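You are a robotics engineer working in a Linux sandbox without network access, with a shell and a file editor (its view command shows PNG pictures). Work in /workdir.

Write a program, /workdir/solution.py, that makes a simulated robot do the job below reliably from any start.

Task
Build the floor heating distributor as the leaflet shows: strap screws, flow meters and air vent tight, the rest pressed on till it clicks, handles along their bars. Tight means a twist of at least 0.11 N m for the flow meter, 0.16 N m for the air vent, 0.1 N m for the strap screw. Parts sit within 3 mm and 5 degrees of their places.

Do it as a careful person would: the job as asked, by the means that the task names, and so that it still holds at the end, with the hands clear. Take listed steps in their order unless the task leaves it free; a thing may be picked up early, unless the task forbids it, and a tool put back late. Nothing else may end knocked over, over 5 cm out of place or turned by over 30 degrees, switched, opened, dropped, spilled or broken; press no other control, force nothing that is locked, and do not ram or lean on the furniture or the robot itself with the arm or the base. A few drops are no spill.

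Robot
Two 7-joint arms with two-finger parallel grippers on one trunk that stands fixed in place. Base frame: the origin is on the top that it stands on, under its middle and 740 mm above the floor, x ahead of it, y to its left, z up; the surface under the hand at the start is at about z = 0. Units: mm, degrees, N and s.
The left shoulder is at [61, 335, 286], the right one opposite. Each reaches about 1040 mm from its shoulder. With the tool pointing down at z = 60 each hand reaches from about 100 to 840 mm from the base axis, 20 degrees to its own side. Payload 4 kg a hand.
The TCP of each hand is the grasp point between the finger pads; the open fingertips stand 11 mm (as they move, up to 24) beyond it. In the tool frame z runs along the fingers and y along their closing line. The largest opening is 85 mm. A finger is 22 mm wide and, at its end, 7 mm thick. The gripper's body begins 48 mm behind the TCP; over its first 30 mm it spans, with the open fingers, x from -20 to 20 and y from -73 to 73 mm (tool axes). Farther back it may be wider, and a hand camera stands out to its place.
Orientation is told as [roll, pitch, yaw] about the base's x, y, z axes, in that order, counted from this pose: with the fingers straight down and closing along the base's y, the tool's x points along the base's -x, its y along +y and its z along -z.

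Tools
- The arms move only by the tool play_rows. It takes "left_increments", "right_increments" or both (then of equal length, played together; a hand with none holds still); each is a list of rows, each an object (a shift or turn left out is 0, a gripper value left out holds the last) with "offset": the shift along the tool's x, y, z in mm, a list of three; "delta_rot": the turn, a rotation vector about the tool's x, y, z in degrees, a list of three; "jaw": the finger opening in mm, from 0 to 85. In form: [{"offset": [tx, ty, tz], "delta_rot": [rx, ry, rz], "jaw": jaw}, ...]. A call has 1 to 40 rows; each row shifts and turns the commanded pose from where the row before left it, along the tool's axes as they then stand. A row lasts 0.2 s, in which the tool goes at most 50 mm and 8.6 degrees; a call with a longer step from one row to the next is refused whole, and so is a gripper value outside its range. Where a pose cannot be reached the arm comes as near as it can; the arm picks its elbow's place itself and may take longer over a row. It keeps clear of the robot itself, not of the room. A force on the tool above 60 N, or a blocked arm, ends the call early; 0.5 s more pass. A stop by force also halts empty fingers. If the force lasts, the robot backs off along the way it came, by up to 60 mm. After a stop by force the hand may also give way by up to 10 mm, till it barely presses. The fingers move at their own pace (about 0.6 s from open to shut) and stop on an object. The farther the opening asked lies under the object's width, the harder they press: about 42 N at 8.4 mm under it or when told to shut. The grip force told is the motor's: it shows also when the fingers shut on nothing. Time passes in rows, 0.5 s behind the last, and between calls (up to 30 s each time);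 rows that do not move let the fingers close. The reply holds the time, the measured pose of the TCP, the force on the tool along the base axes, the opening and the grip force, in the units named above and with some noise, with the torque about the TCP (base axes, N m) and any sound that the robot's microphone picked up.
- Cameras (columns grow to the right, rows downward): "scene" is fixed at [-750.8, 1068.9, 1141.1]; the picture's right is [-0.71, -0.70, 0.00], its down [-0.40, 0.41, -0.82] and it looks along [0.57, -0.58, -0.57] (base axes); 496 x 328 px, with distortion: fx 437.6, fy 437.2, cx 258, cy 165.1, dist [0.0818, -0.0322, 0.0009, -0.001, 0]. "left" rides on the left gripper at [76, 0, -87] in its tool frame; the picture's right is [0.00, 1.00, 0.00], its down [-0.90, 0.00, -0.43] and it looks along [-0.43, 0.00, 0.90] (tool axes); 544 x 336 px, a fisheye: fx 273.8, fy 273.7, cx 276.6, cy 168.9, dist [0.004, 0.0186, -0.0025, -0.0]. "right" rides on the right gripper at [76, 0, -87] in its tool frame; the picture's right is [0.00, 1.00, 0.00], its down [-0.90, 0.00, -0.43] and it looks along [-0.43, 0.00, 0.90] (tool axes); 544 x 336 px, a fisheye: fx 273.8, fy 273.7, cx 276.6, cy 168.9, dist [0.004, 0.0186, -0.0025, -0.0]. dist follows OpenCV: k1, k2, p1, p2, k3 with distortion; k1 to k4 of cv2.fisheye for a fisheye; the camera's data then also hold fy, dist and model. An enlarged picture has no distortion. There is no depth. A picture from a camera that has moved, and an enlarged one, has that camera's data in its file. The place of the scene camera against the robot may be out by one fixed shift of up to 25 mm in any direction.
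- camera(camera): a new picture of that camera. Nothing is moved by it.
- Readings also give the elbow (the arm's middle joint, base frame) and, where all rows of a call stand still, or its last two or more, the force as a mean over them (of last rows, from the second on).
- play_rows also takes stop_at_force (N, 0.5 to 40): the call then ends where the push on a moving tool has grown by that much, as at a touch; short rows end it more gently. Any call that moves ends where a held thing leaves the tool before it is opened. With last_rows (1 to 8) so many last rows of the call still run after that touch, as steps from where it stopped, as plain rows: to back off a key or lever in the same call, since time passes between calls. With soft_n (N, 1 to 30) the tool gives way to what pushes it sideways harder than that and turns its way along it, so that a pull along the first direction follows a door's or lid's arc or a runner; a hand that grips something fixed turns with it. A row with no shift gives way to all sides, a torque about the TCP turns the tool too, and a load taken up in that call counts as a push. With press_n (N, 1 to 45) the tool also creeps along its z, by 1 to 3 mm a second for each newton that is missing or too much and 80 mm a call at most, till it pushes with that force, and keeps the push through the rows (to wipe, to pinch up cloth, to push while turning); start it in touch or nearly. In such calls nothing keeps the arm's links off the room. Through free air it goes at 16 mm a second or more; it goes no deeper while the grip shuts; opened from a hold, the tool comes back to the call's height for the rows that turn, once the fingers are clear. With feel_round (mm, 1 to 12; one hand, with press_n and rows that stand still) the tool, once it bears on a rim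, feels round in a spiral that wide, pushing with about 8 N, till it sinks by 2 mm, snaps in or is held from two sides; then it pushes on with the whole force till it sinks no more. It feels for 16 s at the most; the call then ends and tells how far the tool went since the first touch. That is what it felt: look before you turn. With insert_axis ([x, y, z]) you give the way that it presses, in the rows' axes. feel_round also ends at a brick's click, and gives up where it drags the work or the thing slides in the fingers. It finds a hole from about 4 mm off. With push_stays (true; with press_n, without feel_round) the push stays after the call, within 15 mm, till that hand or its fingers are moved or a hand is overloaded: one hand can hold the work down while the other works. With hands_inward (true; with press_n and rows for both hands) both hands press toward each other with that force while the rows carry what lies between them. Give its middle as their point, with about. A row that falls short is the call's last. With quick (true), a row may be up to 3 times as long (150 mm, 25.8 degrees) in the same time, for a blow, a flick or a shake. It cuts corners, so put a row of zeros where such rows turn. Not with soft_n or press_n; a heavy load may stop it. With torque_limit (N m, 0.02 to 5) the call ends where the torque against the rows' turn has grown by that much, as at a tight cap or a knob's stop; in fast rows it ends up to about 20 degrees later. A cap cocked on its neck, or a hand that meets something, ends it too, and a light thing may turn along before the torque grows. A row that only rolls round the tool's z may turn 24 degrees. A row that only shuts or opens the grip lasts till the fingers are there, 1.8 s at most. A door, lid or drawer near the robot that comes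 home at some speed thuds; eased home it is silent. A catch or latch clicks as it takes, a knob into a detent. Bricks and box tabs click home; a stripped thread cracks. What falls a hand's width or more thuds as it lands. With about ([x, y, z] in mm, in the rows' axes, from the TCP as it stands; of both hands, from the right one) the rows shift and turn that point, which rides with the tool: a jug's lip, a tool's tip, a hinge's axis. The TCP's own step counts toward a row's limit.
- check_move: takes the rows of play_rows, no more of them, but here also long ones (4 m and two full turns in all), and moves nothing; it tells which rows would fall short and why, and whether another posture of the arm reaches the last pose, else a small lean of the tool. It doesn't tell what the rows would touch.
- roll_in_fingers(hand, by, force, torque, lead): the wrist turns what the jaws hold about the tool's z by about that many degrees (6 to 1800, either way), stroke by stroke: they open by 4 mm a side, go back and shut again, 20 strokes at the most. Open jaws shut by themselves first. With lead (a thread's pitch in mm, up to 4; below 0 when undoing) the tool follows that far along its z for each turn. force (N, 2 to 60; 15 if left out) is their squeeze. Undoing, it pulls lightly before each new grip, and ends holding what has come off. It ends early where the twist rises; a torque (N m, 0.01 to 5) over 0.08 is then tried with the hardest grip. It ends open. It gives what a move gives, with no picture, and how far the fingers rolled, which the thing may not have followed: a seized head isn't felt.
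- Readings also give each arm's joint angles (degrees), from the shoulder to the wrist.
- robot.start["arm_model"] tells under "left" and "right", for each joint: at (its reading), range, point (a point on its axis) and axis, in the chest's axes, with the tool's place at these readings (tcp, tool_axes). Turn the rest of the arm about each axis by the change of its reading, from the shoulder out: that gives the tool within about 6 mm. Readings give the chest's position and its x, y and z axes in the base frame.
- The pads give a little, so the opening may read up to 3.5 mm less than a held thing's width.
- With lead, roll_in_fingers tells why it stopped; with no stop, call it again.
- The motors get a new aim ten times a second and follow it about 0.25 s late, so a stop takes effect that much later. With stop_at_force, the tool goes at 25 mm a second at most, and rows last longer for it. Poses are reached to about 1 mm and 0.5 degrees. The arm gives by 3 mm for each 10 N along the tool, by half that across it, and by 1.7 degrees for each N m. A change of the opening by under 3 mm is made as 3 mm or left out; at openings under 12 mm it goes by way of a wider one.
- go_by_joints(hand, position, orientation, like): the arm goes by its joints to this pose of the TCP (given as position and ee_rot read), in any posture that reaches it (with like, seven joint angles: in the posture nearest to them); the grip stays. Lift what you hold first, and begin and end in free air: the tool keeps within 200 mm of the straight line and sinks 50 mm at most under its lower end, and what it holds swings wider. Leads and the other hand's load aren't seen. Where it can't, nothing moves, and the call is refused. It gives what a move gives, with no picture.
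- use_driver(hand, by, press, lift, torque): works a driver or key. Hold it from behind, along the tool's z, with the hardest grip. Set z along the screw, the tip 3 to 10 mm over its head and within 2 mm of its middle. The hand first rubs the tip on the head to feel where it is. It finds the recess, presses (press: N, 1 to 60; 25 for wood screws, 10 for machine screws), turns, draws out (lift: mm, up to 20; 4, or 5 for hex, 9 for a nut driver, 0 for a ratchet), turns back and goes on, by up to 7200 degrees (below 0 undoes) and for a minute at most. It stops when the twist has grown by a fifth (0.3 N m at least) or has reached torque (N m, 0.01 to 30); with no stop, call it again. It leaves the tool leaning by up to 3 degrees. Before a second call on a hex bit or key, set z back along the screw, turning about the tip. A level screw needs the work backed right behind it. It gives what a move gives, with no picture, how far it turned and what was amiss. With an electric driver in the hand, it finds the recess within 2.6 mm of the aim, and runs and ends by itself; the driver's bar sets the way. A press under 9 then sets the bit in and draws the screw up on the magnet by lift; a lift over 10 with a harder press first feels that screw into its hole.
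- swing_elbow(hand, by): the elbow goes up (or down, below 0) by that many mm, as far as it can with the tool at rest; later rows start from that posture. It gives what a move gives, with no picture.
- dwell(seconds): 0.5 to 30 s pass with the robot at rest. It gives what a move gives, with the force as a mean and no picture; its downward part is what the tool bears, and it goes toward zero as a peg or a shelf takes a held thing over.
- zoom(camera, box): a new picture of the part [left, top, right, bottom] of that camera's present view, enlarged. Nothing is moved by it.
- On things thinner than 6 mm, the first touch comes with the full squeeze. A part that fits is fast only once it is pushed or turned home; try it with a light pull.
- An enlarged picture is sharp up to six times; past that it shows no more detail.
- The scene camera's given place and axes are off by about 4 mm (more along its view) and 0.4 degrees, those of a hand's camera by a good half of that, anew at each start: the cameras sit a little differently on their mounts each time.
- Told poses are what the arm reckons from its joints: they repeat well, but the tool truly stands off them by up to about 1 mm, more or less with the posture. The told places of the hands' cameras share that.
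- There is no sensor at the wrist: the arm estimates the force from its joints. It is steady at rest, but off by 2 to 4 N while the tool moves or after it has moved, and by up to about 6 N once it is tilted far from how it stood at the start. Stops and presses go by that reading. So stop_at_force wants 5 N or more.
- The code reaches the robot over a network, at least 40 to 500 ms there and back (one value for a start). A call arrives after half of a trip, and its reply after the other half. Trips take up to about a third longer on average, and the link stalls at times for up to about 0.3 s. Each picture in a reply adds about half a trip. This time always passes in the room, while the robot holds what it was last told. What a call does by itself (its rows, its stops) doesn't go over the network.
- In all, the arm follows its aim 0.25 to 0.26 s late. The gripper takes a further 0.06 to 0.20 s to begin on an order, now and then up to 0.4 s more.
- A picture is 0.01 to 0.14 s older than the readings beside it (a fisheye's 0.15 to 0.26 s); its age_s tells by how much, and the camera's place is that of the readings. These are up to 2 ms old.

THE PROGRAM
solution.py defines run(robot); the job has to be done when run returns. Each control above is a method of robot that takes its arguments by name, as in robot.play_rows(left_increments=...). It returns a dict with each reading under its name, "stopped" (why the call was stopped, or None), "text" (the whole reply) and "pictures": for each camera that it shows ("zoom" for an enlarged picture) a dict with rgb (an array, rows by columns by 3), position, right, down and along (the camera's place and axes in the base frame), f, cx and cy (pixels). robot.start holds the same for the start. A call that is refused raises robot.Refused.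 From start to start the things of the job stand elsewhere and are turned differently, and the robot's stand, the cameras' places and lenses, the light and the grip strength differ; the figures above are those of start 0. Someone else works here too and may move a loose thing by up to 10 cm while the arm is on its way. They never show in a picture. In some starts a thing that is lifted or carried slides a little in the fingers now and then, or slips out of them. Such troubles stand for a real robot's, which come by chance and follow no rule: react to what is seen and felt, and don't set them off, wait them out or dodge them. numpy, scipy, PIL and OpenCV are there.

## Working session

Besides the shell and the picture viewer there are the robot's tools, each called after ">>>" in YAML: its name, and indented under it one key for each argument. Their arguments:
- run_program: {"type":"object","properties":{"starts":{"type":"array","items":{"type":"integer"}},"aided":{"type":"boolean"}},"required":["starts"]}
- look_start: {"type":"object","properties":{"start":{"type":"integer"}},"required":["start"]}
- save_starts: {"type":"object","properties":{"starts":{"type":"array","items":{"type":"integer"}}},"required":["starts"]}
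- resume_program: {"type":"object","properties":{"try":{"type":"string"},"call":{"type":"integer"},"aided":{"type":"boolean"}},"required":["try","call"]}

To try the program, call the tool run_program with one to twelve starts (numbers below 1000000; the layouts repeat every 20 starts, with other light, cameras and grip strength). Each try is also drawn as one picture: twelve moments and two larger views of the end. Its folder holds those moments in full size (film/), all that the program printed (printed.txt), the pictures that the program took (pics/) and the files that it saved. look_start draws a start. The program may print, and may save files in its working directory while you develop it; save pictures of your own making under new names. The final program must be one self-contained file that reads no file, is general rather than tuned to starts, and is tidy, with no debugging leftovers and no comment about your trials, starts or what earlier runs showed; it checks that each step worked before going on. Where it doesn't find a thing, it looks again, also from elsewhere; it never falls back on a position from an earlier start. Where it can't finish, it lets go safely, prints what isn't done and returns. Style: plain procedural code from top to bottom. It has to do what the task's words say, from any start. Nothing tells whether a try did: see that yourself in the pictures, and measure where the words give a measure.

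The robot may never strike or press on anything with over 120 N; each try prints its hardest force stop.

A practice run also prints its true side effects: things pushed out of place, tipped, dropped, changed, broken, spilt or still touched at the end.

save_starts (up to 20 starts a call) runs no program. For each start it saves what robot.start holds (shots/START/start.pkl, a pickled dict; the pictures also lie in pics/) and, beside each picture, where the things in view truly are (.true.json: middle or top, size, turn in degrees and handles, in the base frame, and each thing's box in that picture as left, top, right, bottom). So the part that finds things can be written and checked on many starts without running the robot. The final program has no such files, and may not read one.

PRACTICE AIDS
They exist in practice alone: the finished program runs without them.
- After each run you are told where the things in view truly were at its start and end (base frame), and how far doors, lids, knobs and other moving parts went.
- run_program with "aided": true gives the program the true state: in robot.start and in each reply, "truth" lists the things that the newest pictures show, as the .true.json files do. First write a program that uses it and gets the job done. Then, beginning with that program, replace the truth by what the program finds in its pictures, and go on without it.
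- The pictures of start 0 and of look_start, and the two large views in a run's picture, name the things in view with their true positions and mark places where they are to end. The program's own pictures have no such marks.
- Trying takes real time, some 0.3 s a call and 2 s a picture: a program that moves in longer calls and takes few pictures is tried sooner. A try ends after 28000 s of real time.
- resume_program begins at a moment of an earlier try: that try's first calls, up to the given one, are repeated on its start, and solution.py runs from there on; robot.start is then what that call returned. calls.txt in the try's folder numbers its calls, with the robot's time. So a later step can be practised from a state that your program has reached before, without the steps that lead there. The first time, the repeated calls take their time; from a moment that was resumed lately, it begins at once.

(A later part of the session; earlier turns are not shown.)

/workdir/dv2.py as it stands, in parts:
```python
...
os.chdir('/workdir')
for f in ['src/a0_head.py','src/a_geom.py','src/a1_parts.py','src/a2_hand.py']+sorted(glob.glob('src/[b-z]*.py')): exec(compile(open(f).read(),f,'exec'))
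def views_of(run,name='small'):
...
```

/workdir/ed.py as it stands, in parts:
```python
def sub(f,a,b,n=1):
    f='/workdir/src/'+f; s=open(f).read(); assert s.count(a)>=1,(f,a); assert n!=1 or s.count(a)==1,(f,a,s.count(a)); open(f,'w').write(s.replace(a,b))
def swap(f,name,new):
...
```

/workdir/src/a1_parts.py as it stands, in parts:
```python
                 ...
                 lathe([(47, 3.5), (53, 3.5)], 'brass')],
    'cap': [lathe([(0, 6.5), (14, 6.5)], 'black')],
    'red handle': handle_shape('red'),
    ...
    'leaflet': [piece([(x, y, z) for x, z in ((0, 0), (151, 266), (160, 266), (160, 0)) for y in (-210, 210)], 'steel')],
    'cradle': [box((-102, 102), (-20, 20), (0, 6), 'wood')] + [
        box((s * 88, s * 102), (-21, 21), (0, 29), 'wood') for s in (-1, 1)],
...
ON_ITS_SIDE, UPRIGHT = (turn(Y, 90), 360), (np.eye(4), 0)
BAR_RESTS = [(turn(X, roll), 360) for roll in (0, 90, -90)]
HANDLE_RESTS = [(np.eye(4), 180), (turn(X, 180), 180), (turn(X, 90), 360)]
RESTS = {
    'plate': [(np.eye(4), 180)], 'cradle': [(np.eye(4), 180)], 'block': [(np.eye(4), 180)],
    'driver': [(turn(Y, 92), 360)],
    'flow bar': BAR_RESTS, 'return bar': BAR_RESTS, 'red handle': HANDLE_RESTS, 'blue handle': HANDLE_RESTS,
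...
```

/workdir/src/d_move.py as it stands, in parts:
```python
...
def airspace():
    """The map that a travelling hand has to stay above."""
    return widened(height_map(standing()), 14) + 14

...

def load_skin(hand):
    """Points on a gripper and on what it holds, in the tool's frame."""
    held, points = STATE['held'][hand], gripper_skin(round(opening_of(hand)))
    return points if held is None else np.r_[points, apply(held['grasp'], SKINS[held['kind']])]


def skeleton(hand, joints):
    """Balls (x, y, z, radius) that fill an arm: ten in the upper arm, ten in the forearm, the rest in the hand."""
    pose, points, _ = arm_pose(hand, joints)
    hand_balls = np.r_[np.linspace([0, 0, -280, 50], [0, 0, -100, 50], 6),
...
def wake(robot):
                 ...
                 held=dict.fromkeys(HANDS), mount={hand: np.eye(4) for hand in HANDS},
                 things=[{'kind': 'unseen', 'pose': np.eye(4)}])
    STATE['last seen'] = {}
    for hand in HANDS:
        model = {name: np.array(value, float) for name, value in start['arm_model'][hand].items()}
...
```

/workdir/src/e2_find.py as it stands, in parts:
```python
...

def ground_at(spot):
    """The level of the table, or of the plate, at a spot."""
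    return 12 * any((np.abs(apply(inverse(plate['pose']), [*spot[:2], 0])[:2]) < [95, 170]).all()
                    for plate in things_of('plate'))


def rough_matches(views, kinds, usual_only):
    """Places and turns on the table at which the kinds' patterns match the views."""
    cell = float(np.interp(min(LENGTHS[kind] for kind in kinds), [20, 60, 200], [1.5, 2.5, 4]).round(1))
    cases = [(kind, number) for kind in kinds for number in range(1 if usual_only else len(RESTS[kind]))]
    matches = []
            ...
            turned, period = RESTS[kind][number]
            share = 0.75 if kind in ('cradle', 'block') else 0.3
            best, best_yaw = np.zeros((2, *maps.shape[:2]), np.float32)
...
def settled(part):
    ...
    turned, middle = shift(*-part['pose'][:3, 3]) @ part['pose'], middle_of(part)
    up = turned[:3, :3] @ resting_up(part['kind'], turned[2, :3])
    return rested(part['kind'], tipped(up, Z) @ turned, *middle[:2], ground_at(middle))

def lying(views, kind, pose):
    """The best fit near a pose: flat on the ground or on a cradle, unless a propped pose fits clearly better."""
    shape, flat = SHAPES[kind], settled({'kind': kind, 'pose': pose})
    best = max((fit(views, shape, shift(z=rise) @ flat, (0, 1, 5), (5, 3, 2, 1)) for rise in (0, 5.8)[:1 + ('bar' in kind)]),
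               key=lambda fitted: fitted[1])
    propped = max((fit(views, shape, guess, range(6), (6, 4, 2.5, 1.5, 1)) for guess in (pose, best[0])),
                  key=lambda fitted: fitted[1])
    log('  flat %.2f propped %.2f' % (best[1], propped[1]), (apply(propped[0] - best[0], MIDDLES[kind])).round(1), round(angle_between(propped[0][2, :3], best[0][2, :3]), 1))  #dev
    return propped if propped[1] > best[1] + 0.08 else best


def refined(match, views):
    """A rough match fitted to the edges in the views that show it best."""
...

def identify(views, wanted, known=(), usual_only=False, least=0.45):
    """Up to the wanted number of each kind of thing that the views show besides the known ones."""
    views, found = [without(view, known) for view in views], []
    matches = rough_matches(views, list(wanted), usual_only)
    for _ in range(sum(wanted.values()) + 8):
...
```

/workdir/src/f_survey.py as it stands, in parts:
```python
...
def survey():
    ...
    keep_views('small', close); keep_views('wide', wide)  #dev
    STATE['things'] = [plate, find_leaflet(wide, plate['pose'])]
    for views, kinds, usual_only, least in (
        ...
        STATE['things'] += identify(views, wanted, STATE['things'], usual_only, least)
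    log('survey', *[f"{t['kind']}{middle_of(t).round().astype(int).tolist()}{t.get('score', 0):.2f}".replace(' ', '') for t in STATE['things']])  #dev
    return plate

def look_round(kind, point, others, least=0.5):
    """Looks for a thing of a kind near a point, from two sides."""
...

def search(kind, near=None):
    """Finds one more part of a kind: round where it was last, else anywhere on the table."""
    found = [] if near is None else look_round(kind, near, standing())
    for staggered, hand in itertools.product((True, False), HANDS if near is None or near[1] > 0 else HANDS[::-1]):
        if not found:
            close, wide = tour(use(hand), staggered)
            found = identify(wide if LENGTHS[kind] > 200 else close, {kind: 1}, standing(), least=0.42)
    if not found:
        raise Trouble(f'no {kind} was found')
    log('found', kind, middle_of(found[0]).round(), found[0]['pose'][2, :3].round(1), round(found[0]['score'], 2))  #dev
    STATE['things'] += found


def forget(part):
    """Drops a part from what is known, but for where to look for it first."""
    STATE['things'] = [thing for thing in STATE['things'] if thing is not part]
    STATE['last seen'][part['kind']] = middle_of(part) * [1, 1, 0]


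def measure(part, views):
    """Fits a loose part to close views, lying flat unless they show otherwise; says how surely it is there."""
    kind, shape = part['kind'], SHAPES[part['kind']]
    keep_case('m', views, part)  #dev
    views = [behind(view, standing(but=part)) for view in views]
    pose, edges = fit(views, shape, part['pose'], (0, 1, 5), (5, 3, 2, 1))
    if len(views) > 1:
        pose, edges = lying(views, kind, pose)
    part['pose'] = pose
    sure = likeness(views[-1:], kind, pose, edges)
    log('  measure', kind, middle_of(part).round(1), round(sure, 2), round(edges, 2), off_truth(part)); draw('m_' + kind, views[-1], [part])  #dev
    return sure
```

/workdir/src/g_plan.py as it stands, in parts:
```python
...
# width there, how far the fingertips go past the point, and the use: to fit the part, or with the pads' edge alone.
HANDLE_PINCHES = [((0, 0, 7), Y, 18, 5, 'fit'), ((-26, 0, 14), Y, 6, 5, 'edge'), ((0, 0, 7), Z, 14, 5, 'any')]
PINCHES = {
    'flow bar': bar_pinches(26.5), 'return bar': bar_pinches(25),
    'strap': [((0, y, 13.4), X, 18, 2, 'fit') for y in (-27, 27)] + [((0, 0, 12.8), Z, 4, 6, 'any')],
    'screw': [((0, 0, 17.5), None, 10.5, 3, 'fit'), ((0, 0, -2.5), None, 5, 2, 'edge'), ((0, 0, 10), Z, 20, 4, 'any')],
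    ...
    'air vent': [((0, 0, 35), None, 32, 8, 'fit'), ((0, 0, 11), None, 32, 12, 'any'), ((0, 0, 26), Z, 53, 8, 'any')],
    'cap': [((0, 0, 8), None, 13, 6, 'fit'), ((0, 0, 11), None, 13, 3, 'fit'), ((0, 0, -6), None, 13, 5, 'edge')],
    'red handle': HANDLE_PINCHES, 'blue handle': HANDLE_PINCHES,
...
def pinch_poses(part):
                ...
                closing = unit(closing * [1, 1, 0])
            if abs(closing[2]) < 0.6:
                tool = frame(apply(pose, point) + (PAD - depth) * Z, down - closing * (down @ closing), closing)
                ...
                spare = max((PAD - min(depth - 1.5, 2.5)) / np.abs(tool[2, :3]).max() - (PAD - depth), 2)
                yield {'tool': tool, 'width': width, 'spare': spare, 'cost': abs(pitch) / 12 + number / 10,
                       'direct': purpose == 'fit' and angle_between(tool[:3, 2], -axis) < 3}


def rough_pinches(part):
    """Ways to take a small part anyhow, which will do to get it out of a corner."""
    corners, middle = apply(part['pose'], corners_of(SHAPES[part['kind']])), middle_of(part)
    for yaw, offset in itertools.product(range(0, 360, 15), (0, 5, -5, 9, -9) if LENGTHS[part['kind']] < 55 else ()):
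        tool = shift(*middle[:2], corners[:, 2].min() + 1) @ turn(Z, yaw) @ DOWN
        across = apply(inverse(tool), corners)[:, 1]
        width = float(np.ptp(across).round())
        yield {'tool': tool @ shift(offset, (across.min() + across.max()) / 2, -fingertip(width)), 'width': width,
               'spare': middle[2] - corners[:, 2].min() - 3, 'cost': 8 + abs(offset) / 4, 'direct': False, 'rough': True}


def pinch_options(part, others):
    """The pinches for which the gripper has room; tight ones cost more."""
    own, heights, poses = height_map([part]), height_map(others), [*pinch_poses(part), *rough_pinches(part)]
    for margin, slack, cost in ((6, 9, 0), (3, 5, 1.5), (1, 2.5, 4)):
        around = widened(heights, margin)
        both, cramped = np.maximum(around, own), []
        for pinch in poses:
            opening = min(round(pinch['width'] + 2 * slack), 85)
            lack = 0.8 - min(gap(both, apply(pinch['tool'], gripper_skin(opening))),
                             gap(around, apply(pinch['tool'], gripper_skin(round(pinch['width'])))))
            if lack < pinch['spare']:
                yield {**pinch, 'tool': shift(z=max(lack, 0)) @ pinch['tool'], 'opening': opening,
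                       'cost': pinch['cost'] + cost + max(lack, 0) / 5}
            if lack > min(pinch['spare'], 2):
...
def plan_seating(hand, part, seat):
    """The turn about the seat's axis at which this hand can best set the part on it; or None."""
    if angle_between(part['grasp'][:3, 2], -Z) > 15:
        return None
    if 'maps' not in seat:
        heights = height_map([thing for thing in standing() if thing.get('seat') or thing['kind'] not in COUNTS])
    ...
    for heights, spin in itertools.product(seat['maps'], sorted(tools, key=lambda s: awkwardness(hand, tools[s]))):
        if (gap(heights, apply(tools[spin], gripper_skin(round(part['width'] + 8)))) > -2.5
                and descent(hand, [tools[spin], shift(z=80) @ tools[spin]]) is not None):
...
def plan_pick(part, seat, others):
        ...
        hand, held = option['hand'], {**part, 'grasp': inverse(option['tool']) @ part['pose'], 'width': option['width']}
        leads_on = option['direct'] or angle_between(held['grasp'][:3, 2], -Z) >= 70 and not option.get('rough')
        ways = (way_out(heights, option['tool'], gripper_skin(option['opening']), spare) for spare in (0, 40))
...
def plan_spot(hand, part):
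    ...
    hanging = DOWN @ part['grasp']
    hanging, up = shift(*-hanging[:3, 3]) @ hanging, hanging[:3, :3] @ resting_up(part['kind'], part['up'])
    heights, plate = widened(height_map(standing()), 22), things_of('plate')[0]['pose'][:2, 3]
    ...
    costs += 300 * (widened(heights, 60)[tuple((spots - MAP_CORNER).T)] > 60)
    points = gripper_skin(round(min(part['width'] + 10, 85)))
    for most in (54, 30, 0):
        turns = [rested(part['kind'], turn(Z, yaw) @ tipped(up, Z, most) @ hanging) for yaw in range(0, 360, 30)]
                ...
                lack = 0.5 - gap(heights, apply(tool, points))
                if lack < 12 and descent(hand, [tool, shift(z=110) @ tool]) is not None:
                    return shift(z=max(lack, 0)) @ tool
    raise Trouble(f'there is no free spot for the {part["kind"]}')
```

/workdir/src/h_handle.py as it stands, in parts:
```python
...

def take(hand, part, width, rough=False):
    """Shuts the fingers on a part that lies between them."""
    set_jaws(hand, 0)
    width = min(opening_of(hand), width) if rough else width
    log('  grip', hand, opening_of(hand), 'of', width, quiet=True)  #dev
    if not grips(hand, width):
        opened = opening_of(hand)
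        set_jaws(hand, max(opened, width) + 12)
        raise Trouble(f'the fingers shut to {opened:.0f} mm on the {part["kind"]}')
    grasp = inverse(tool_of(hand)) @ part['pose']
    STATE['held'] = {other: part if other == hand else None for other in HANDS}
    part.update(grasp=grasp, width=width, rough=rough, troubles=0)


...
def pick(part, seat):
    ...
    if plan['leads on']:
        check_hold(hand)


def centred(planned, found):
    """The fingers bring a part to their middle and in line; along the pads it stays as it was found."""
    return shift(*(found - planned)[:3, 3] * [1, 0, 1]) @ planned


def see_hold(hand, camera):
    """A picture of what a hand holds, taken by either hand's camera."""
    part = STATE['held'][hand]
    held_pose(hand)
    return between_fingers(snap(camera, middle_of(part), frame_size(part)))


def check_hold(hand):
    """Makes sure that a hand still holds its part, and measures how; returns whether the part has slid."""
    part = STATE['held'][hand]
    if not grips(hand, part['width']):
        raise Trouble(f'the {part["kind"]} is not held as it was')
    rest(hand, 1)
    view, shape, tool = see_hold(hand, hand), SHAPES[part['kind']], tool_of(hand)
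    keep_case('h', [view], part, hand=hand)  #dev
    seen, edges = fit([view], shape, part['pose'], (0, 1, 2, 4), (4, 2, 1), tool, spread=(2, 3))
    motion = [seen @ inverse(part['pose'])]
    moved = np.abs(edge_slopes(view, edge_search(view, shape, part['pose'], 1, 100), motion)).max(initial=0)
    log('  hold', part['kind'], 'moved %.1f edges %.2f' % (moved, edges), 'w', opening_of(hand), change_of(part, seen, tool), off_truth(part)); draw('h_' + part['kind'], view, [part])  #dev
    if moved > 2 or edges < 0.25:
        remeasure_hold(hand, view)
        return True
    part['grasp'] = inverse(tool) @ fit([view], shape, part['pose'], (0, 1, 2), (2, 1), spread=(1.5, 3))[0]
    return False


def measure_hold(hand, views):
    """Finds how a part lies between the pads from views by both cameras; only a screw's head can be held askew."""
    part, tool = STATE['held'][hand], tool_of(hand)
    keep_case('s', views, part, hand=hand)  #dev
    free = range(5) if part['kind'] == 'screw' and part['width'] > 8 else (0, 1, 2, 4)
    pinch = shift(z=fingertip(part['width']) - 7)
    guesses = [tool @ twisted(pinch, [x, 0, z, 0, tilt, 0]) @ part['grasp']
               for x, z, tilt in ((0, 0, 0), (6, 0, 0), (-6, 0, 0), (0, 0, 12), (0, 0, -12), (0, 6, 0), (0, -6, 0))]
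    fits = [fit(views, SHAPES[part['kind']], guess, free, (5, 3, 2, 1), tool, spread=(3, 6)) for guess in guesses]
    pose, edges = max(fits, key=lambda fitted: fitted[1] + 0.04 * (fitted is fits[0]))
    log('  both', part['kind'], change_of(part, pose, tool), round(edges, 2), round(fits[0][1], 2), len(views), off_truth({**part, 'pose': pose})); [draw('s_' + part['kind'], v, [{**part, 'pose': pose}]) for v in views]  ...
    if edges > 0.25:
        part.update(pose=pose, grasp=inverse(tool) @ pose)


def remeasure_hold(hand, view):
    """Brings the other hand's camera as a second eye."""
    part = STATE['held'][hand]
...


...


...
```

```bash
cd /workdir && cp -r src old/src_037 && cat > tmp/p1.py <<'E'
import sys; sys.path.insert(0,'/workdir')
from ed import *
# parts
sub('a1_parts.py',"lathe([(0, 6.5), (14, 6.5)], 'black')","lathe([(0, 6.9), (14, 6.9)], 'black')")
sub('a1_parts.py',"box((-102, 102), (-20, 20), (0, 6), 'wood')","box((-102, 102), (-20, 20), (0, 5), 'wood')")
sub('a1_parts.py',"for roll in (0, 90, -90)]","for roll in (0, 90, -90, 64, -64, 180)]")
sub('a1_parts.py',"'plate': [(np.eye(4), 180)], 'cradle': [(np.eye(4), 180)], 'block': [(np.eye(4), 180)],\n    'driver': [(turn(Y, 92), 360)],",
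 "'plate': [(np.eye(4), 180)], 'block': [(np.eye(4), 180)], 'driver': [(turn(Y, 92), 360)],")
swap('a1_parts.py','resting_up','''
def resting_up(kind, wish, rests=None):
    """Of the directions in a thing that can point up in its first few rests, the one nearest to a wished one."""
    ups = [turn(Z, spin)[:3, :3] @ turned[2, :3]
           for turned, _ in RESTS[kind][:rests] for spin in range(0, 360, SPINS[kind])]
    return max(ups, key=lambda up: up @ wish)
''')
# finding
swap('e2_find.py','ground_at','''
def ground_at(spot):
    """The level of the table, the plate or a cradle's base at a spot."""
    for thing in things_of('plate', 'cradle'):
        corner = SHAPES[thing['kind']][0]['corners'].max(0)
        if (np.abs(apply(inverse(thing['pose']), [*spot[:2], 0])[:2]) < corner[:2]).all():
            return corner[2]
    return 0
''')
sub('e2_find.py',"def rough_matches(views, kinds, usual_only):","def rough_matches(views, kinds, rests):")
sub('e2_find.py',"for number in range(1 if usual_only else len(RESTS[kind]))]","for number in range(len(RESTS[kind][:rests]))]")
sub('e2_find.py',"0.75 if kind in ('cradle', 'block') else 0.3","0.75 if kind == 'block' else 0.3")
sub('e2_find.py',"def identify(views, wanted, known=(), usual_only=False, least=0.45):","def identify(views, wanted, known=(), rests=None, least=0.45):")
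sub('e2_find.py',"list(wanted), usual_only)","list(wanted), rests)")
swap('e2_find.py','lying','''
def lying(views, kind, pose):
    """The best fit near a pose: flat on the ground, unless a propped pose fits clearly better."""
    shape = SHAPES[kind]
    flat = fit(views, shape, settled({'kind': kind, 'pose': pose}), (0, 1, 5), (5, 3, 2, 1))
    propped = max((fit(views, shape, guess, range(6), (6, 4, 2.5, 1.5, 1)) for guess in (pose, flat[0])),
                  key=lambda fitted: fitted[1])
    ends = MIDDLES[kind] + np.ptp(corners_of(shape), axis=0) / 2 * np.r_[np.eye(3), -np.eye(3)]
    differs = np.abs(apply(propped[0] - flat[0], ends)[:, 2]).max() > 2.5
    log('  flat %.2f propped %.2f' % (flat[1], propped[1]), (apply(propped[0] - flat[0], MIDDLES[kind])).round(1), round(angle_between(propped[0][2, :3], flat[0][2, :3]), 1))  #dev
    return propped if differs and propped[1] > flat[1] + 0.08 else flat
''')
s=open('/workdir/src/e2_find.py').read()
s+='''

def find_cradles(views, plate):
    """The bars' cradles stand off the two ends of the plate."""
    cradles = [{'kind': 'cradle', 'pose': plate @ shift(35, y)} for y in (-235, 235)]
    for cradle in cradles:
        cradle['pose'] = fit(best_views(views, cradle, 3), SHAPES['cradle'], cradle['pose'], (0, 1), (6, 3, 1.5))[0]
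    return cradles
'''
open('/workdir/src/e2_find.py','w').write(s)
# survey
s=open('/workdir/src/f_survey.py').read()
a=s.index("    STATE['things'] = [plate, find_leaflet"); b=s.index("    log('survey'")
s=s[:a]+'''    STATE['things'] = [plate, find_leaflet(wide, plate['pose']), *find_cradles(wide, plate['pose'])]
    middling = ('flow meter', 'actuator', 'air vent', 'thermometer', 'red handle', 'blue handle', 'lock ring', 'block')
    for views, kinds, rests, least in ((wide, ('flow bar', 'return bar', 'driver'), 3, 0.45), (close, ('strap',), 1, 0.45),
                                       (close, middling, 1, 0.42), (close, ('screw', 'cap'), 1, 0.38)):
        STATE['things'] += identify(views, {kind: COUNTS.get(kind, 1) for kind in kinds}, standing(), rests, least)
'''+s[b:]
open('/workdir/src/f_survey.py','w').write(s)
swap('f_survey.py','look_round','''
def sweeps(kind, near):
    """Sets of views in which to seek a part: first from two sides round where it was, then of the whole table."""
    if near is not None:
        hand, views = nearer_hand(near), []
        for each, aside in ((hand, 0), (hand, 100), (OTHER[hand], 0)):
            if len(views) < 2:
                turns = TURNS + aside + 70 * STATE['troubles']
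                views += filter(None, [look_at(use(each), near, 260 + LENGTHS[kind], 450, turns=turns)])
        yield views
    for staggered, hand in itertools.product((True, False), HANDS if near is None or near[1] > 0 else HANDS[::-1]):
        close, wide = tour(use(hand), staggered)
        yield wide if LENGTHS[kind] > 200 else close
''')
swap('f_survey.py','search','''
def search(kind, near=None):
    """Finds one more part of a kind; a place where a close look has not borne it out counts less."""
    def merit(thing):
        return thing['score'] - 0.12 * sum(other == kind and np.linalg.norm((middle_of(thing) - place)[:2]) < 12
                                           for other, place in STATE['misses'])

    found = []
    for views in filter(None, sweeps(kind, near)):
        found += identify(views, {kind: 2}, standing(), least=0.42)
        keep_case('f', views, {'kind': kind, 'pose': shift(*(near if near is not None else Z))}) if len(views) < 3 else 0  #dev
        log('  sweep', kind, len(views), *[f"{middle_of(t).round().tolist()}{t['score']:.2f}" for t in found])  #dev
        if max(map(merit, found), default=0) > 0.48:
            break
    if not found:
        raise Trouble(f'no {kind} was found')
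    STATE['things'].append(max(found, key=merit))
    log('found', kind, middle_of(STATE['things'][-1]).round(), STATE['things'][-1]['pose'][2, :3].round(1), off_truth(STATE['things'][-1]))  #dev
''')
swap('f_survey.py','forget','''
def forget(part):
    """Takes a part off the map, to be sought where it was last."""
    STATE['things'] = [thing for thing in STATE['things'] if thing is not part]
    STATE['lost'].append((part['kind'], middle_of(part) * [1, 1, 0]))
    STATE['misses'].append(STATE['lost'][-1])
''')
sub('d_move.py',"""    STATE['last seen'] = {}
""","")
sub('d_move.py',"things=[{'kind': 'unseen', 'pose': np.eye(4)}])","things=[{'kind': 'unseen', 'pose': np.eye(4)}], lost=[], misses=[], troubles=0)")
sub('d_move.py',"return widened(height_map(standing()), 14) + 14","return np.maximum(widened(height_map(standing()), 14) + 14, 42)")
swap('d_move.py','load_skin','''
def load_skin(hand):
    """Points on a gripper and on what it holds, in the tool's frame; what is held anyhow may hang lower."""
    held, points = STATE['held'][hand], gripper_skin(round(opening_of(hand)))
    if held is None:
        return points
    load = apply(held['grasp'], SKINS[held['kind']])
    return np.r_[points, load, load[::3] + [0, 0, 25 * held['rough']]]
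''')
E
python tmp/p1.py; cat > tmp/mv.py <<'E'
exec(open('/workdir/dv2.py').read())
offline(0)
rows=[]
for f in sorted(glob.glob('runs/037_start*/c*_m_*.pkl')):
    c=case(f); p=c['part']; STATE['things']=c['others']
    vs=[behind(v,c['others']) for v in c['views']]
    pose,e=fit(vs,SHAPES[p['kind']],p['pose'],(0,1,5),(5,3,2,1))
    el=edge_score([edge_search(vs[-1],SHAPES[p['kind']],pose,0.6,400)]); col,share=colour_score(vs[-1],p['kind'],pose)
    rows.append((f,p['kind'],len(vs),e,el,col,share,likeness(vs[-1:],p['kind'],pose,e)))
pickle.dump(rows,open('tmp/mv.pkl','wb'))
for r in sorted(rows,key=lambda r:r[-1])[:42]: print(r[0][9:],r[2],np.round(r[3:],2))
E
python tmp/mv.py
```

```text
start4/c0358_m_strap.pkl 1 [0.01 0.01 0.3  1.   0.05]
start13/c0802_m_lock_ring.pkl 1 [0.01 0.01 0.3  1.   0.07]
start13/c0525_m_screw.pkl 1 [0.02 0.02 0.3  1.   0.07]
start9/c1167_m_cap.pkl 1 [0.04 0.04 0.3  1.   0.1 ]
start1/c0365_m_strap.pkl 1 [0.08 0.08 0.25 1.   0.1 ]
start14/c1226_m_cap.pkl 1 [0.11 0.11 0.27 1.   0.13]
start6/c0651_m_strap.pkl 1 [0.46 0.46 0.2  1.   0.15]
start6/c0417_m_strap.pkl 1 [0.07 0.07 0.41 1.   0.16]
start10/c0622_m_actuator.pkl 1 [0.1  0.1  0.38 1.   0.17]
start13/c0795_m_lock_ring.pkl 2 [0.39 0.02 0.3  1.   0.21]
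start4/c0349_m_strap.pkl 2 [0.43 0.01 0.3  1.   0.22]
start1/c0358_m_strap.pkl 2 [0.48 0.01 0.29 1.   0.22]
start1/c0200_m_return_bar.pkl 2 [0.55 0.34 0.85 0.05 0.24]
start7/c0395_m_strap.pkl 1 [0.1  0.1  0.59 1.   0.26]
start10/c0249_m_strap.pkl 1 [0.13 0.13 0.58 1.   0.29]
start6/c0519_m_strap.pkl 1 [0.23 0.23 0.56 1.   0.33]
start10/c0214_m_strap.pkl 1 [0.17 0.17 0.73 1.   0.39]
start8/c0924_m_lock_ring.pkl 1 [0.3  0.3  0.59 1.   0.39]
start1/c0255_m_return_bar.pkl 2 [0.39 0.21 0.73 0.48 0.41]
start8/c0990_m_lock_ring.pkl 2 [0.33 0.29 0.62 1.   0.42]
start6/c0257_m_flow_bar.pkl 2 [0.57 0.53 0.91 0.27 0.43]
start13/c0548_m_screw.pkl 2 [0.47 0.56 0.59 1.   0.45]
start9/c0993_m_actuator.pkl 2 [0.47 0.22 0.59 0.78 0.45]
start14/c0405_m_screw.pkl 2 [0.49 0.56 0.61 1.   0.47]
start8/c0435_m_screw.pkl 2 [0.53 0.59 0.6  1.   0.48]
start9/c0381_m_screw.pkl 1 [0.47 0.47 0.63 1.   0.49]
start8/c0356_m_screw.pkl 2 [0.52 0.57 0.62 1.   0.49]
start8/c0414_m_screw.pkl 2 [0.54 0.62 0.62 1.   0.5 ]
start4/c0569_m_screw.pkl 2 [0.56 0.61 0.61 1.   0.5 ]
start4/c0425_m_screw.pkl 2 [0.56 0.62 0.61 1.   0.5 ]
start14/c0471_m_screw.pkl 2 [0.47 0.58 0.65 1.   0.5 ]
start9/c0493_m_screw.pkl 2 [0.47 0.55 0.66 1.   0.5 ]
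start14/c0383_m_screw.pkl 2 [0.56 0.69 0.63 1.   0.51]
start1/c0214_m_return_bar.pkl 2 [0.54 0.4  0.89 0.43 0.52]
start13/c0486_m_screw.pkl 2 [0.56 0.63 0.65 1.   0.53]
start13/c0362_m_screw.pkl 2 [0.55 0.61 0.66 1.   0.53]
start8/c0352_m_screw.pkl 1 [0.45 0.45 0.71 1.   0.54]
start3/c0193_m_flow_bar.pkl 2 [0.5  0.34 0.91 0.47 0.55]
start14/c0466_m_screw.pkl 1 [0.41 0.41 0.75 1.   0.55]
start9/c0489_m_screw.pkl 1 [0.39 0.39 0.77 1.   0.55]
start7/c0194_m_flow_bar.pkl 2 [0.5  0.39 0.91 0.47 0.55]
start4/c0421_m_screw.pkl 1 [0.5  0.5  0.72 1.   0.56]
```

```bash
cd /workdir && cat > tmp/p2.py <<'E'
import sys; sys.path.insert(0,'/workdir')
from ed import *
swap('f_survey.py','measure','''
def measure(part, views):
    """Fits a loose part to close views; says how surely the newest one that has it in sight shows it there."""
    kind, shape = part['kind'], SHAPES[part['kind']]
    keep_case('m', views, part)  #dev
    views = [behind(view, standing(but=part)) for view in views]
    pose, edges = fit(views, shape, part['pose'], (0, 1, 5), (5, 3, 2, 1))
    if len(views) > 1:
        pose, edges = lying(views, kind, pose)
    part['pose'] = pose
    sure = likeness([view for view in views if colour_score(view, kind, pose)[1] > 0.4][-1:] or views, kind, pose, edges)
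    log('  measure', kind, middle_of(part).round(1), round(sure, 2), round(edges, 2), off_truth(part)); draw('m_' + kind, views[-1], [part])  #dev
    return sure
''')
# plan
sub('g_plan.py',"HANDLE_PINCHES = [((0, 0, 7), Y, 18, 5, 'fit'), ((-26, 0, 14), Y, 6, 5, 'edge'), ((0, 0, 7), Z, 14, 5, 'any')]",
 "HANDLE_PINCHES = [((0, 0, 7), Y, 18, 5, 'fit'), ((-26, 0, 14), Y, 6, 5, 'edge'), ((0, 0, 14.7), X, 53, 4, 'any')]")
sub('g_plan.py',"((0, y, 13.4), X, 18, 2, 'fit')","((0, y, 12.8), X, 18, 2.2, 'fit')")
sub('g_plan.py',"'cap': [((0, 0, 8), None, 13, 6, 'fit'), ((0, 0, 11), None, 13, 3, 'fit'), ((0, 0, -6), None, 13, 5, 'edge')],",
 "'cap': [((0, 0, 8), None, 14, 6, 'fit'), ((0, 0, 11), None, 14, 3, 'fit'), ((0, 0, -6), None, 14, 5, 'edge')],")
sub('g_plan.py',"if abs(closing[2]) < 0.6:","if abs(closing[2]) < 0.72:")
sub('g_plan.py',"""                yield {'tool': tool, 'width': width, 'spare': spare, 'cost': abs(pitch) / 12 + number / 10,
                       'direct':""","""                yield {'tool': tool, 'width': width, 'spare': spare, 'number': number, 'rough': False,
                       'cost': abs(pitch) / 12 + number / 10 + 3 * abs(closing[2]),
                       'direct':""")
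swap('g_plan.py','rough_pinches','''
def rough_pinches(part):
    """Ways to take a part anyhow from above, which will do to get it out of a corner or a bad pose."""
    kind, pose, middle = part['kind'], part['pose'], middle_of(part)
    points = apply(pose, SKINS[kind])
    if 'bar' in kind:
        tools = [shift(*apply(pose, [-25, 0, 0]) - 17 * Z) @ turn(Z, heading(pose[:3, 0]) + yaw) for yaw in (0, 180)]
        points, spare = apply(pose, SKINS[kind][np.abs(SKINS[kind][:, 0] + 25) < 9]), 5
    else:
        tools = [shift(*middle[:2], points[:, 2].min() + 1) @ turn(Z, yaw) @ shift(offset)
                 for yaw in range(0, 360, 15) for offset in (0, 5, -5, 9, -9)]
        spare = middle[2] - points[:, 2].min() - 3
    for tool in tools:
        local = apply(inverse(tool), points)
        across = local[np.abs(local[:, 0]) < PAD, 1]
        if len(across) and (width := float(np.ptp(across).round())) < 70:
            yield {'tool': tool @ shift(y=(across.min() + across.max()) / 2) @ DOWN @ shift(z=-fingertip(width)),
                   'width': width, 'spare': spare, 'number': -1, 'rough': True, 'direct': False,
                   'cost': 8 + np.linalg.norm(tool[:2, 3] - middle[:2]) / 6 + width / 30}
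''')
sub('g_plan.py',"""                yield {**pinch, 'tool': shift(z=max(lack, 0)) @ pinch['tool'], 'opening': opening,
                       'cost': pinch['cost'] + cost + max(lack, 0) / 5}""","""                yield {**pinch, 'tool': shift(z=max(lack, 0)) @ pinch['tool'], 'opening': opening,
                       'centred': inverse(pinch['tool']) @ part['pose'], 'cost': pinch['cost'] + cost + max(lack, 0) / 5}""")
sub('g_plan.py',"""    if angle_between(part['grasp'][:3, 2], -Z) > 15:
        return None
""","""    tilt = angle_between(part['grasp'][:3, 2], -Z)
    if tilt > (4 if part['kind'] == 'strap' else 12):
        return None
""")
sub('g_plan.py',"gripper_skin(round(part['width'] + 8)))) > -2.5","gripper_skin(round(part['width'] + 8)))) > -2.5 * (tilt < 4)")
sub('g_plan.py',"and not option.get('rough')","and not option['rough']")
sub('g_plan.py',"resting_up(part['kind'], part['up'])","resting_up(part['kind'], part['up'], 3)")
sub('g_plan.py',"""    points = gripper_skin(round(min(part['width'] + 10, 85)))
""","""    costs += sum(400 * (np.linalg.norm(spots - spot, axis=1) < 70) for spot in part.get('spots', []))
    points = gripper_skin(round(min(part['width'] + 10, 85)))
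""")
sub('g_plan.py',"""                if lack < 12 and descent(hand, [tool, shift(z=110) @ tool]) is not None:
""","""                if lack < (12 if most else 40) and descent(hand, [tool, shift(z=110) @ tool]) is not None:
                    part.setdefault('spots', []).append(spot)
""")
# handling
swap('h_handle.py','take','''
def take(hand, part, width, rough=False):
    """Shuts the fingers on a part that lies between them."""
    set_jaws(hand, 0)
    width = min(opening_of(hand), width) if rough else width
    log('  grip', hand, opening_of(hand), 'of', width, quiet=True)  #dev
    if not grips(hand, width):
        opened = opening_of(hand)
        set_jaws(hand, max(opened, width) + 12)
        raise Trouble(f'the fingers shut to {opened:.0f} mm on the {part["kind"]}')
    STATE['held'] = {other: part if other == hand else None for other in HANDS}
    part.update(grasp=inverse(tool_of(hand)) @ part['pose'], width=width, rough=rough, troubles=0)
''')
swap('h_handle.py','pick','''
def inspect(hand, part):
    """Close views of a loose part, to which it is fitted: one, or two from other sides once there has been trouble."""
    size, turns = frame_size(part), TURNS + 70 * STATE['troubles']
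    set_jaws(hand, 85)
    sides = [((0, 15, -15, 30), turns), ((30, -30, 15, -15), turns + 100)][:1 + bool(STATE['troubles'])]
    views = [view for side in sides if (view := look_at(hand, middle_of(part), size, 170 + 0.6 * size, *side))]
    if views and measure(part, views) < 0.42:
        forget(part)
        raise Trouble(f'the {part["kind"]} is not where it was')
    return views


def hover(hand, part, pinch):
    """Brings the open fingers close over a part, and returns a view of it from there."""
    set_jaws(hand, pinch['opening'])
    come_over(hand, pinch['tool'])
    above = max(12 - gap(widened(height_map([part]), 30), apply(pinch['tool'], load_skin(hand))), 20)
    low = shift(z=above) @ pinch['tool']
    if tool_of(hand)[2, 3] > low[2, 3] + 25 and feel_way(hand, low, 8, 0) > 5:
        raise Trouble(f'something is in the way to the {part["kind"]}')
    rest(hand, 1)
    return snap(hand, middle_of(part), frame_size(part))


def like_pinch(part, plan):
    """The pinch that stands for a planned one after the part has been measured anew."""
    options = [option for option in pinch_options(part, standing(but=part)) if option['number'] == plan['number']]
    pinch = min(options, key=lambda option: miss(option['tool'], plan['tool']) + option['cost'] / 10, default=None)
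    if pinch is None or miss(pinch['tool'], plan['tool']) > 12:
        part['tried'].pop()
        raise Trouble(f'the {part["kind"]} lies otherwise than thought')
    return pinch


def feel_height(hand, part, pinch, views):
    """Touches a long part with the shut fingers, since pictures tell its height poorly."""
    tool = shift(z=-gap(height_map([part]), apply(pinch['tool'], gripper_skin(0)))) @ pinch['tool']
    clear = shift(z=max(tool_of(hand)[2, 3] - tool[2, 3], 14)) @ tool
    move(hand, clear, jaw=0)
    higher = feel_way(hand, shift(z=-13) @ tool, 5, 22) - 13
    move(hand, clear)
    log('  height', part['kind'], round(higher, 1), quiet=True)  #dev
    if part['kind'] == 'strap' and part['pose'][2, 2] > 0.9 and -12 < higher < -8.5 and middle_of(part)[2] < 14:
        part['pose'] = settled({**part, 'pose': part['pose'] @ shift(z=14.9) @ turn(Y, 180)})
    if higher < -8.5:
        raise Trouble(f'the {part["kind"]} was not felt')
    part['pose'] = shift(z=higher) @ part['pose']
    if abs(higher) > 1.5:
        views = [behind(view, standing(but=part)) for view in views]
        part['pose'] = fit(views, SHAPES[part['kind']], part['pose'], (0, 1, 5), (4, 2, 1))[0]


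def pick(part, seat):
    """Looks closely at a loose part and picks it up."""
    plan = plan_pick(part, seat, standing(but=part))
    views = inspect(use(plan['hand'] if plan else nearer_hand(middle_of(part))), part)
    plan = plan_pick(part, seat, standing(but=part))
    if plan is None:
        raise Trouble(f'there is no room to take the {part["kind"]}')
    hand = use(plan['hand'])
    log('pick', part['kind'], hand, middle_of(part).round(), 'cost %.1f' % plan['cost'], 'tilt %.0f' % angle_between(plan['tool'][:3, 2], -Z), plan['leads on'], plan['number'])  #dev
    part.setdefault('tried', []).append((hand, plan['tool']))
    views.append(hover(hand, part, plan))
    if measure(part, views) < 0.33:
        raise Trouble(f'the {part["kind"]} has moved')
    pinch = like_pinch(part, plan)
    if LENGTHS[part['kind']] > 100 and pinch['direct'] or part['kind'] == 'strap' and part['pose'][2, 2] > 0.9:
        feel_height(hand, part, pinch, views)
        pinch = like_pinch(part, plan)
    move(hand, shift(z=tool_of(hand)[2, 3] - pinch['tool'][2, 3]) @ pinch['tool'], jaw=pinch['opening'], within=1)
    if (left := feel_way(hand, pinch['tool'], 8)) > 2:
        raise Trouble(f'the fingers met something {left:.0f} mm over the {part["kind"]}')
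    part['up'] = part['pose'][2, :3].copy()
    take(hand, part, pinch['width'], pinch['rough'])
    part['grasp'] = centred(pinch['centred'], part['grasp'])
    if 'bar' in part['kind'] and part['width'] < pinch['width'] - 4:
        part['grasp'] = squared(part['grasp'])
    lift(hand)
    part['tried'].pop()


def lift(hand):
    """Lifts a part that has just been pinched, and sets it down again unless it is held well."""
    part, low = STATE['held'][hand], STATE['aim'][hand]
    lay, stopped = part['pose'], play(hand, between(low, shift(z=20) @ low, 4))['stopped']
    stopped = inject(hand) or stopped  #dev
    if not stopped and (grips(hand, part['width']) if part['rough'] else check_hold(hand)):
        return
    if still_holds(hand):
        feel_way(hand, low, 5)
        let_go(hand)
    STATE['held'][hand], part['pose'] = None, lay
    raise Trouble(f'the {part["kind"]} has slipped')


def still_holds(hand):
    """Whether anything is left between the fingers when they shut again."""
    rest(hand, 4, jaw=0)
    return opening_of(hand) > max(0.2 * STATE['held'][hand]['width'], 1.5)
''')
swap('h_handle.py','centred','''
def centred(planned, found):
    """The fingers bring a part to their middle and in line; along the pads it stays as it was found."""
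    return shift(*(found - planned)[:3, 3] * [1, 0, 1]) @ planned


def squared(grasp):
    """A bar that is pinched by two edges turns till its faces lie on the pads."""
    across = grasp[1, :3]
    return grasp @ tipped(max((Y, -Y, Z, -Z), key=lambda face: face @ across), across)
''')
swap('h_handle.py','check_hold','''
def check_hold(hand):
    """Measures how a hand holds its part; returns whether it is seen to be held much as it was."""
    part = STATE['held'][hand]
    rest(hand, 1)
    if not grips(hand, part['width']):
        return False
    view, shape, tool = see_hold(hand, hand), SHAPES[part['kind']], tool_of(hand)
    keep_case('h', [view], part, hand=hand)  #dev
    seen, edges = fit([view], shape, part['pose'], (0, 1, 2, 4), (4, 2, 1), tool, spread=(2, 3))
    motion = [seen @ inverse(part['pose'])]
    moved = np.abs(edge_slopes(view, edge_search(view, shape, part['pose'], 1, 100), motion)).max(initial=0)
    log('  hold', part['kind'], 'moved %.1f edges %.2f' % (moved, edges), 'w', opening_of(hand), change_of(part, seen, tool), off_truth(part)); draw('h_' + part['kind'], view, [part])  #dev
    if moved > 2.5 or edges < (0.3 if 'bar' in part['kind'] else 0.45):
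        return remeasure_hold(hand, view)
    part['grasp'] = inverse(tool) @ fit([view], shape, part['pose'], (0, 1, 2), (2, 1), spread=(1.5, 3))[0]
    return True
''')
swap('h_handle.py','measure_hold','''
def measure_hold(hand, views):
    """Finds how a part lies between the pads from views by both cameras; returns whether it is still held well."""
    part, tool = STATE['held'][hand], tool_of(hand)
    keep_case('s', views, part, hand=hand)  #dev
    free = range(5) if part['kind'] == 'screw' and part['width'] > 8 else (0, 1, 2, 4)
    pinch = shift(z=fingertip(part['width']) - 7)
    slides = ((0, 0, 0), (6, 0, 0), (-6, 0, 0), (0, 0, 12), (0, 0, -12), (0, 6, 0), (0, -6, 0), (0, 14, 0), (0, 24, 0))
    guesses = [tool @ twisted(pinch, [x, 0, z, 0, tilt, 0]) @ part['grasp'] for x, z, tilt in slides]
    fits = [fit(views, SHAPES[part['kind']], guess, free, (5, 3, 2, 1), tool, spread=(3, 6)) for guess in guesses]
    pose, edges = max(fits, key=lambda fitted: fitted[1] + 0.04 * (fitted is fits[0]))
    log('  both', part['kind'], change_of(part, pose, tool), round(edges, 2), round(fits[0][1], 2), len(views), off_truth({**part, 'pose': pose})); [draw('s_' + part['kind'], v, [{**part, 'pose': pose}]) for v in views]  #dev
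    slid = miss(inverse(pose) @ tool @ pinch, inverse(part['grasp']) @ pinch)
    if edges > 0.28:
        part.update(pose=pose, grasp=inverse(tool) @ pose)
    return edges > 0.28 and slid < 8 and grips(hand, part['width'])
''')
swap('h_handle.py','remeasure_hold','''
def remeasure_hold(hand, view):
    """Measures a hold with the other hand's camera as a second eye."""
    part = STATE['held'][hand]
    side = look_at(OTHER[hand], middle_of(part), frame_size(part) + 20, 280, (55, -55, 40, -40), TURNS[:5])
    well = measure_hold(hand, [view] + ([between_fingers(side)] if side else []))
    park(OTHER[hand])
    return well


def give_up_hold(part):
    """A part that has slid is laid down, to be taken anew."""
    part['rough'] = True
    raise Trouble(f'the {part["kind"]} has slid in the fingers')
''')
sub('h_handle.py',"""    measure_hold(giver, [see_hold(giver, camera) for camera in HANDS])
    if not grips(giver, part['width']) or not grippers_clear(part['width'], plan['width'], part['grasp'] @ hold):
        raise Trouble(f'the {part["kind"]} has slid too far to be handed over')
""","""    if not (measure_hold(giver, [see_hold(giver, camera) for camera in HANDS])
            and grippers_clear(part['width'], plan['width'], part['grasp'] @ hold)):
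        give_up_hold(part)
""")
sub('h_handle.py',"""    measure_hold(taker, [see_hold(taker, camera) for camera in HANDS])
    move(giver, STATE['aim'][giver] @ shift(z=-80), 25)
    park(giver)
""","""    well = measure_hold(taker, [see_hold(taker, camera) for camera in HANDS])
    move(giver, STATE['aim'][giver] @ shift(z=-80), 25)
    park(giver)
    if not well:
        give_up_hold(part)
""")
sub('h_handle.py',"""        if part and opening_of(hand) < max(0.3 * part['width'], 1.5):
            held_pose(hand)
            STATE['held'][hand] = None
            forget(part)
        elif part:
            part['width'] = part['width'] if grips(hand, part['width']) else opening_of(hand)
            part['troubles'] += 1
""","""        if part and still_holds(hand):
            part['troubles'] += 1
            if not grips(hand, part['width']):
                part.update(width=opening_of(hand), rough=True)
        elif part:
            held_pose(hand)
            STATE['held'][hand] = None
            forget(part)
""")
# fitting
sub('i_fit.py',"""'strap': (0, 1.1), 'screw': (6.2, 6.5), 'flow meter': (5.8, 1.8),
           'lock ring': (2, 2), 'actuator': (1.2, 2), 'thermometer': (5.6, 1.8), 'air vent': (5.6, 1.8), 'cap': (3, 1.5),
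           'red handle': (4, 1.5), 'blue handle': (4, 1.5)}""","""'strap': (0, 1.1), 'screw': (6.2, 6.5), 'flow meter': (5.8, 1.8),
           'lock ring': (2, 2), 'actuator': (1.2, 2), 'thermometer': (5.6, 1.8), 'air vent': (5.6, 1.8), 'cap': (1.8, 2.5),
           'red handle': (1.5, 3.5), 'blue handle': (1.5, 3.5)}""")
swap('i_fit.py','set_on','''
def hook_on(hand, place, side):
    """Hooks a strap's nearer leg over one bar and swings the other down; returns the pose that it is to end in."""
    grasp = STATE['held'][hand]['grasp']
    near = np.sign(apply(inverse(grasp), 20 * Z)[1])
    outward, toe = np.sign(side @ place[:3, 0]), shift(y=near * 69.7)

    def tool(out, along, up, tilt):
        return place @ shift(outward * out, near * along, up) @ toe @ turn(X, -near * tilt) @ inverse(grasp @ toe)

    move(hand, tool(1.6, 3.5, 16, 5), within=0.8)
    if feel_way(hand, tool(1.6, 3.5, 3, 5), 5) > 3:
        raise Trouble('the strap did not go onto its seat')
    play(hand, between(STATE['aim'][hand], tool(1.6, -3.5, 3, 5), 0.7), stop_at_force=6)
    along = near * apply(inverse(place) @ held_pose(hand), toe[:3, 3])[1] - 69.7
    log('  hook', round(along, 1), STATE['reading'][hand + '_ft_force'], (inverse(place) @ held_pose(hand) @ toe)[:3, 3].round(1))  #dev
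    along = float(np.clip(along, -3, 1.5))
    play(hand, [tool(0.9, along + 0.1, 3, tilt) for tilt in (5, 4, 3, 2)] + [tool(0.3, along + 0.3, 3, tilt) for tilt in (1, 0)])
    return tool(0.1, along + 0.7, 0, 0)


def set_on(hand, seat, spin):
    """Lowers the held part onto its seat, feeling for it where need be; a push fit is pushed in at once."""
    part = STATE['held'][hand]
    kind, (proud, engaged) = part['kind'], SEATING[part['kind']]
    come_over(use(hand), shift(z=proud) @ place_of(seat) @ turn(Z, spin) @ inverse(part['grasp']))
    planned = part['grasp']
    if not check_hold(hand):
        give_up_hold(part)
    if miss(planned, part['grasp']) > 2.5 and plan_seating(hand, part, seat) != spin:
        return
    look_at_seat(hand, seat)
    goal = shift(z=proud) @ place_of(seat) @ turn(Z, spin) @ inverse(part['grasp'])
    if kind == 'strap':
        goal = hook_on(hand, place_of(seat) @ turn(Z, spin), (place_of(seat) - seat['host']['part']['pose'])[:3, 3])
    else:
        above = 8 - gap(widened(height_map(standing()), 4), apply(goal, load_skin(hand)))
        move(hand, shift(z=max(above, 0)) @ goal, within=0.8)
    snaps = STATE['snaps']
    left = feel_way(hand, shift(z=-3) @ goal, 5, 18) - 3
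    log('  down', kind, (tool_of(hand) - goal)[:3, 3].round(1))  #dev
    if left > engaged:
        left = press(hand, 10 if kind in UNLATCHED else 7, feel_round=2 if kind == 'strap' else 4) - goal[2, 3]
        log('  felt', kind, (tool_of(hand) - goal)[:3, 3].round(1))  #dev
    if left > engaged and 'bar' in kind:
        left = press(hand, 10, aside=apply(inverse(tool_of(hand)), goal[:3, 3]) * Y) - goal[2, 3]
        log('  centred', kind, (tool_of(hand) - goal)[:3, 3].round(1))  #dev
    if left > engaged + 1.2 or not grips(hand, part['width']):
        back_out(hand, airspace())
        if not (grips(hand, part['width']) and remeasure_hold(hand, see_hold(hand, hand))):
            give_up_hold(part)
        raise Trouble(f'the {kind} did not go onto its seat')
    if kind not in TIGHT and kind not in UNLATCHED:
        press(hand, 28)
        log('  pushed', kind, (tool_of(hand) - goal)[:3, 3].round(1))  #dev
    let_go(hand, 8)
    part.update(seat=seat, pose=place_of(seat) @ turn(Z, spin))
    seat.update(part=part, hand=hand, tool=goal, snaps=snaps)
''')
swap('i_fit.py','upright_tool','''
def upright_tool(hand, seat):
    """The tool pointing down along the seat's axis, turned as it is, with its middle on the seat."""
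    return frame(place_of(seat)[:3, 3], -place_of(seat)[:3, 2], tool_of(hand)[:3, 1])
''')
sub('i_fit.py',"part, tool = seat['part'], upright_tool(seat)","part, tool = seat['part'], upright_tool(hand, seat)")
sub('i_fit.py',"'snapped', part['snapped'], quiet=True)","'snapped', STATE['snaps'] > seat['snaps'], quiet=True)")
swap('i_fit.py','press_home','''
def press_home(hand, seat):
    """Presses a part from above unless it has clicked already; returns whether its height is right."""
    for attempt in range(3):
        pushed = seat['kind'] in UNLATCHED or STATE['snaps'] == seat['snaps'] or attempt
        home = -3.5 < touch_top(hand, seat, 45 if pushed else 0) < 1.4
        if home and (seat['kind'] in UNLATCHED or STATE['snaps'] > seat['snaps']):
            break
    return home
''')
swap('i_fit.py','screw_home','''
def roll_tight(hand, torque):
    """Rolls what is between the fingers till the twist stops it twice running; returns whether it does."""
    stopped = False
    for _ in range(12):
        reply = call('roll_in_fingers', hand=hand, by=200 if stopped else 1800, force=30, lead=0.05, torque=torque)
        STATE['aim'][hand] = tool_of(hand)
        again, stopped = stopped, 'torque asked for' in reply['text'] or 'too hard' in reply['text']
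        if again and stopped and (abs(reply['fingers rolled']) < 25 or 'too hard' in reply['text']):
            return True
        if 'on nothing' in reply['text']:
            break
    return False


def screw_home(hand, seat):
    """Screws a part in with the fingers; returns whether it is tight, and at its right height."""
    kind = seat['kind']
    point, _, width, depth, _ = PINCHES[kind][0]
    for _ in range(3):
        tool = shift(z=point[2] - depth + fingertip(width) + SEATING[kind][0] / 2) @ upright_tool(hand, seat)
        set_jaws(hand, width + 8)
        move(hand, tool, 10, within=0.8)
        if kind == 'screw':
            feel_way(hand, shift(z=-4) @ tool, 5)
            move(hand, shift(z=tool_of(hand)[2, 3] + 1 - tool[2, 3]) @ tool, within=0.5)
            log('  floor', (tool_of(hand) - tool)[:3, 3].round(1), quiet=True)  #dev
        tight = roll_tight(hand, 1.5 * TIGHT[kind])
        proud = touch_top(hand, seat)
        if tight and abs(proud) < 1.6:
            return True
        if not -3 < proud < 13:
            break
    return False
''')
sub('i_fit.py',"""    move(hand, shift(z=clear[2, 3] - tool_of(hand)[2, 3]) @ STATE['aim'][hand])
""","""    move(hand, shift(z=clear[2, 3] - tool_of(hand)[2, 3]) @ STATE['aim'][hand])
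""")
# run
sub('z_run.py',"""    if not loose_parts(kind):
        search(kind, STATE['last seen'].pop(kind, None))
""","""    while STATE['lost']:
        search(*STATE['lost'].pop())
    if not loose_parts(kind):
        search(kind)
""")
sub('z_run.py',"""    troubles = 0
    for _ in range(40):""","""    STATE['troubles'] = 0
    for _ in range(60):""")
sub('z_run.py',"""            troubles += 5 if 'was found' in str(trouble) else 1
            if troubles > 11:
                raise
""","""            STATE['troubles'] += 6 if 'was found' in str(trouble) else 1
            if STATE['troubles'] > 16:
                raise
""")
s=open('/workdir/src/z_run.py').read()
a=s.index('def find_cradles'); b=s.index('def finish')
open('/workdir/src/z_run.py','w').write(s[:a]+s[b:])
sub('z_run.py',"""        bar_places = [middle_of(bar) for bar in things_of('flow bar', 'return bar') if middle_of(bar)[2] > 38]
        for seat in seats:
            install(seat)
            if seat is seats[1]:
                find_cradles(bar_places)
""","""        for seat in seats:
            install(seat)
""")
E
python tmp/p2.py && grep -h "fingers rolled" runs/037_start4/log.txt | head -2 | cut -c1-50; grep -n "rolled" lib0.py t_run*.py tmp/e*.py | head -5; grep -h "top " runs/037*/log.txt | grep -v "top screw\|top flow m\|top air" | awk '{$1="";$2="";print}' | sort | awk '{k=$2" "($3 ~ /^[a-z]/ ? $3:""); v=($3 ~ /^[a-z]/ ? $4:$3); a[k]=a[k]" "v"/"$(NF-2)"/"substr($NF,1,1)} END{for(k in a) print k":"a[k]}'
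```

```text
940 #511     > roll_in_fingers {'hand': 'left', 'b
982 #512     > roll_in_fingers {'hand': 'left', 'b
thermometer : -0.3/0/T -0.6/0/T -0.7/0/T 0.3/45/T 1.7/0/T
lock ring: -0.1/0/T -0.1/0/T -0.2/0/T -0.2/0/T -0.3/0/T -0.3/0/T -0.4/0/T -0.6/45/F -0.8/45/F -0.8/45/F -0.9/45/F 0.5/45/F 0.8/0/T
cap : -0.1/40/F -0.1/40/T -0.4/40/T 0.2/0/T 0.3/0/T 0.4/0/F 0.4/0/T 0.5/0/T 1.5/0/F
return bar: -0.1/45/F -0.5/45/F 0.0/45/F 0.1/45/F 0.1/45/F 0.1/45/F 0.1/45/F 0.1/45/F
red handle: -0.6/0/T -0.7/0/T -1.2/40/T -1.4/40/F 0.7/0/F 0.8/0/F
actuator : -0.1/0/T -0.1/45/F -0.1/45/F -0.4/45/F 0.0/0/T 0.1/0/T 0.2/0/T 0.2/0/T 0.4/0/T 0.4/0/T 1.2/0/T 1.3/0/T
strap : -0.1/45/F -0.1/45/F -0.1/45/F -0.1/45/F -0.1/45/F -0.1/45/F -0.2/45/F -0.2/45/F -0.3/45/F -0.3/45/F -0.3/45/F -0.4/45/F 0.1/45/F
blue handle: -0.3/0/T -0.8/0/T -1.0/0/T -1.4/40/T -1.5/40/T -1.7/40/T 0.6/0/T 0.9/0/T 5.1/0/T
flow bar: -0.2/45/F -0.4/45/F -0.5/45/F -0.5/45/F -0.5/45/F -0.7/45/F -0.9/45/F 0.5/45/F
```

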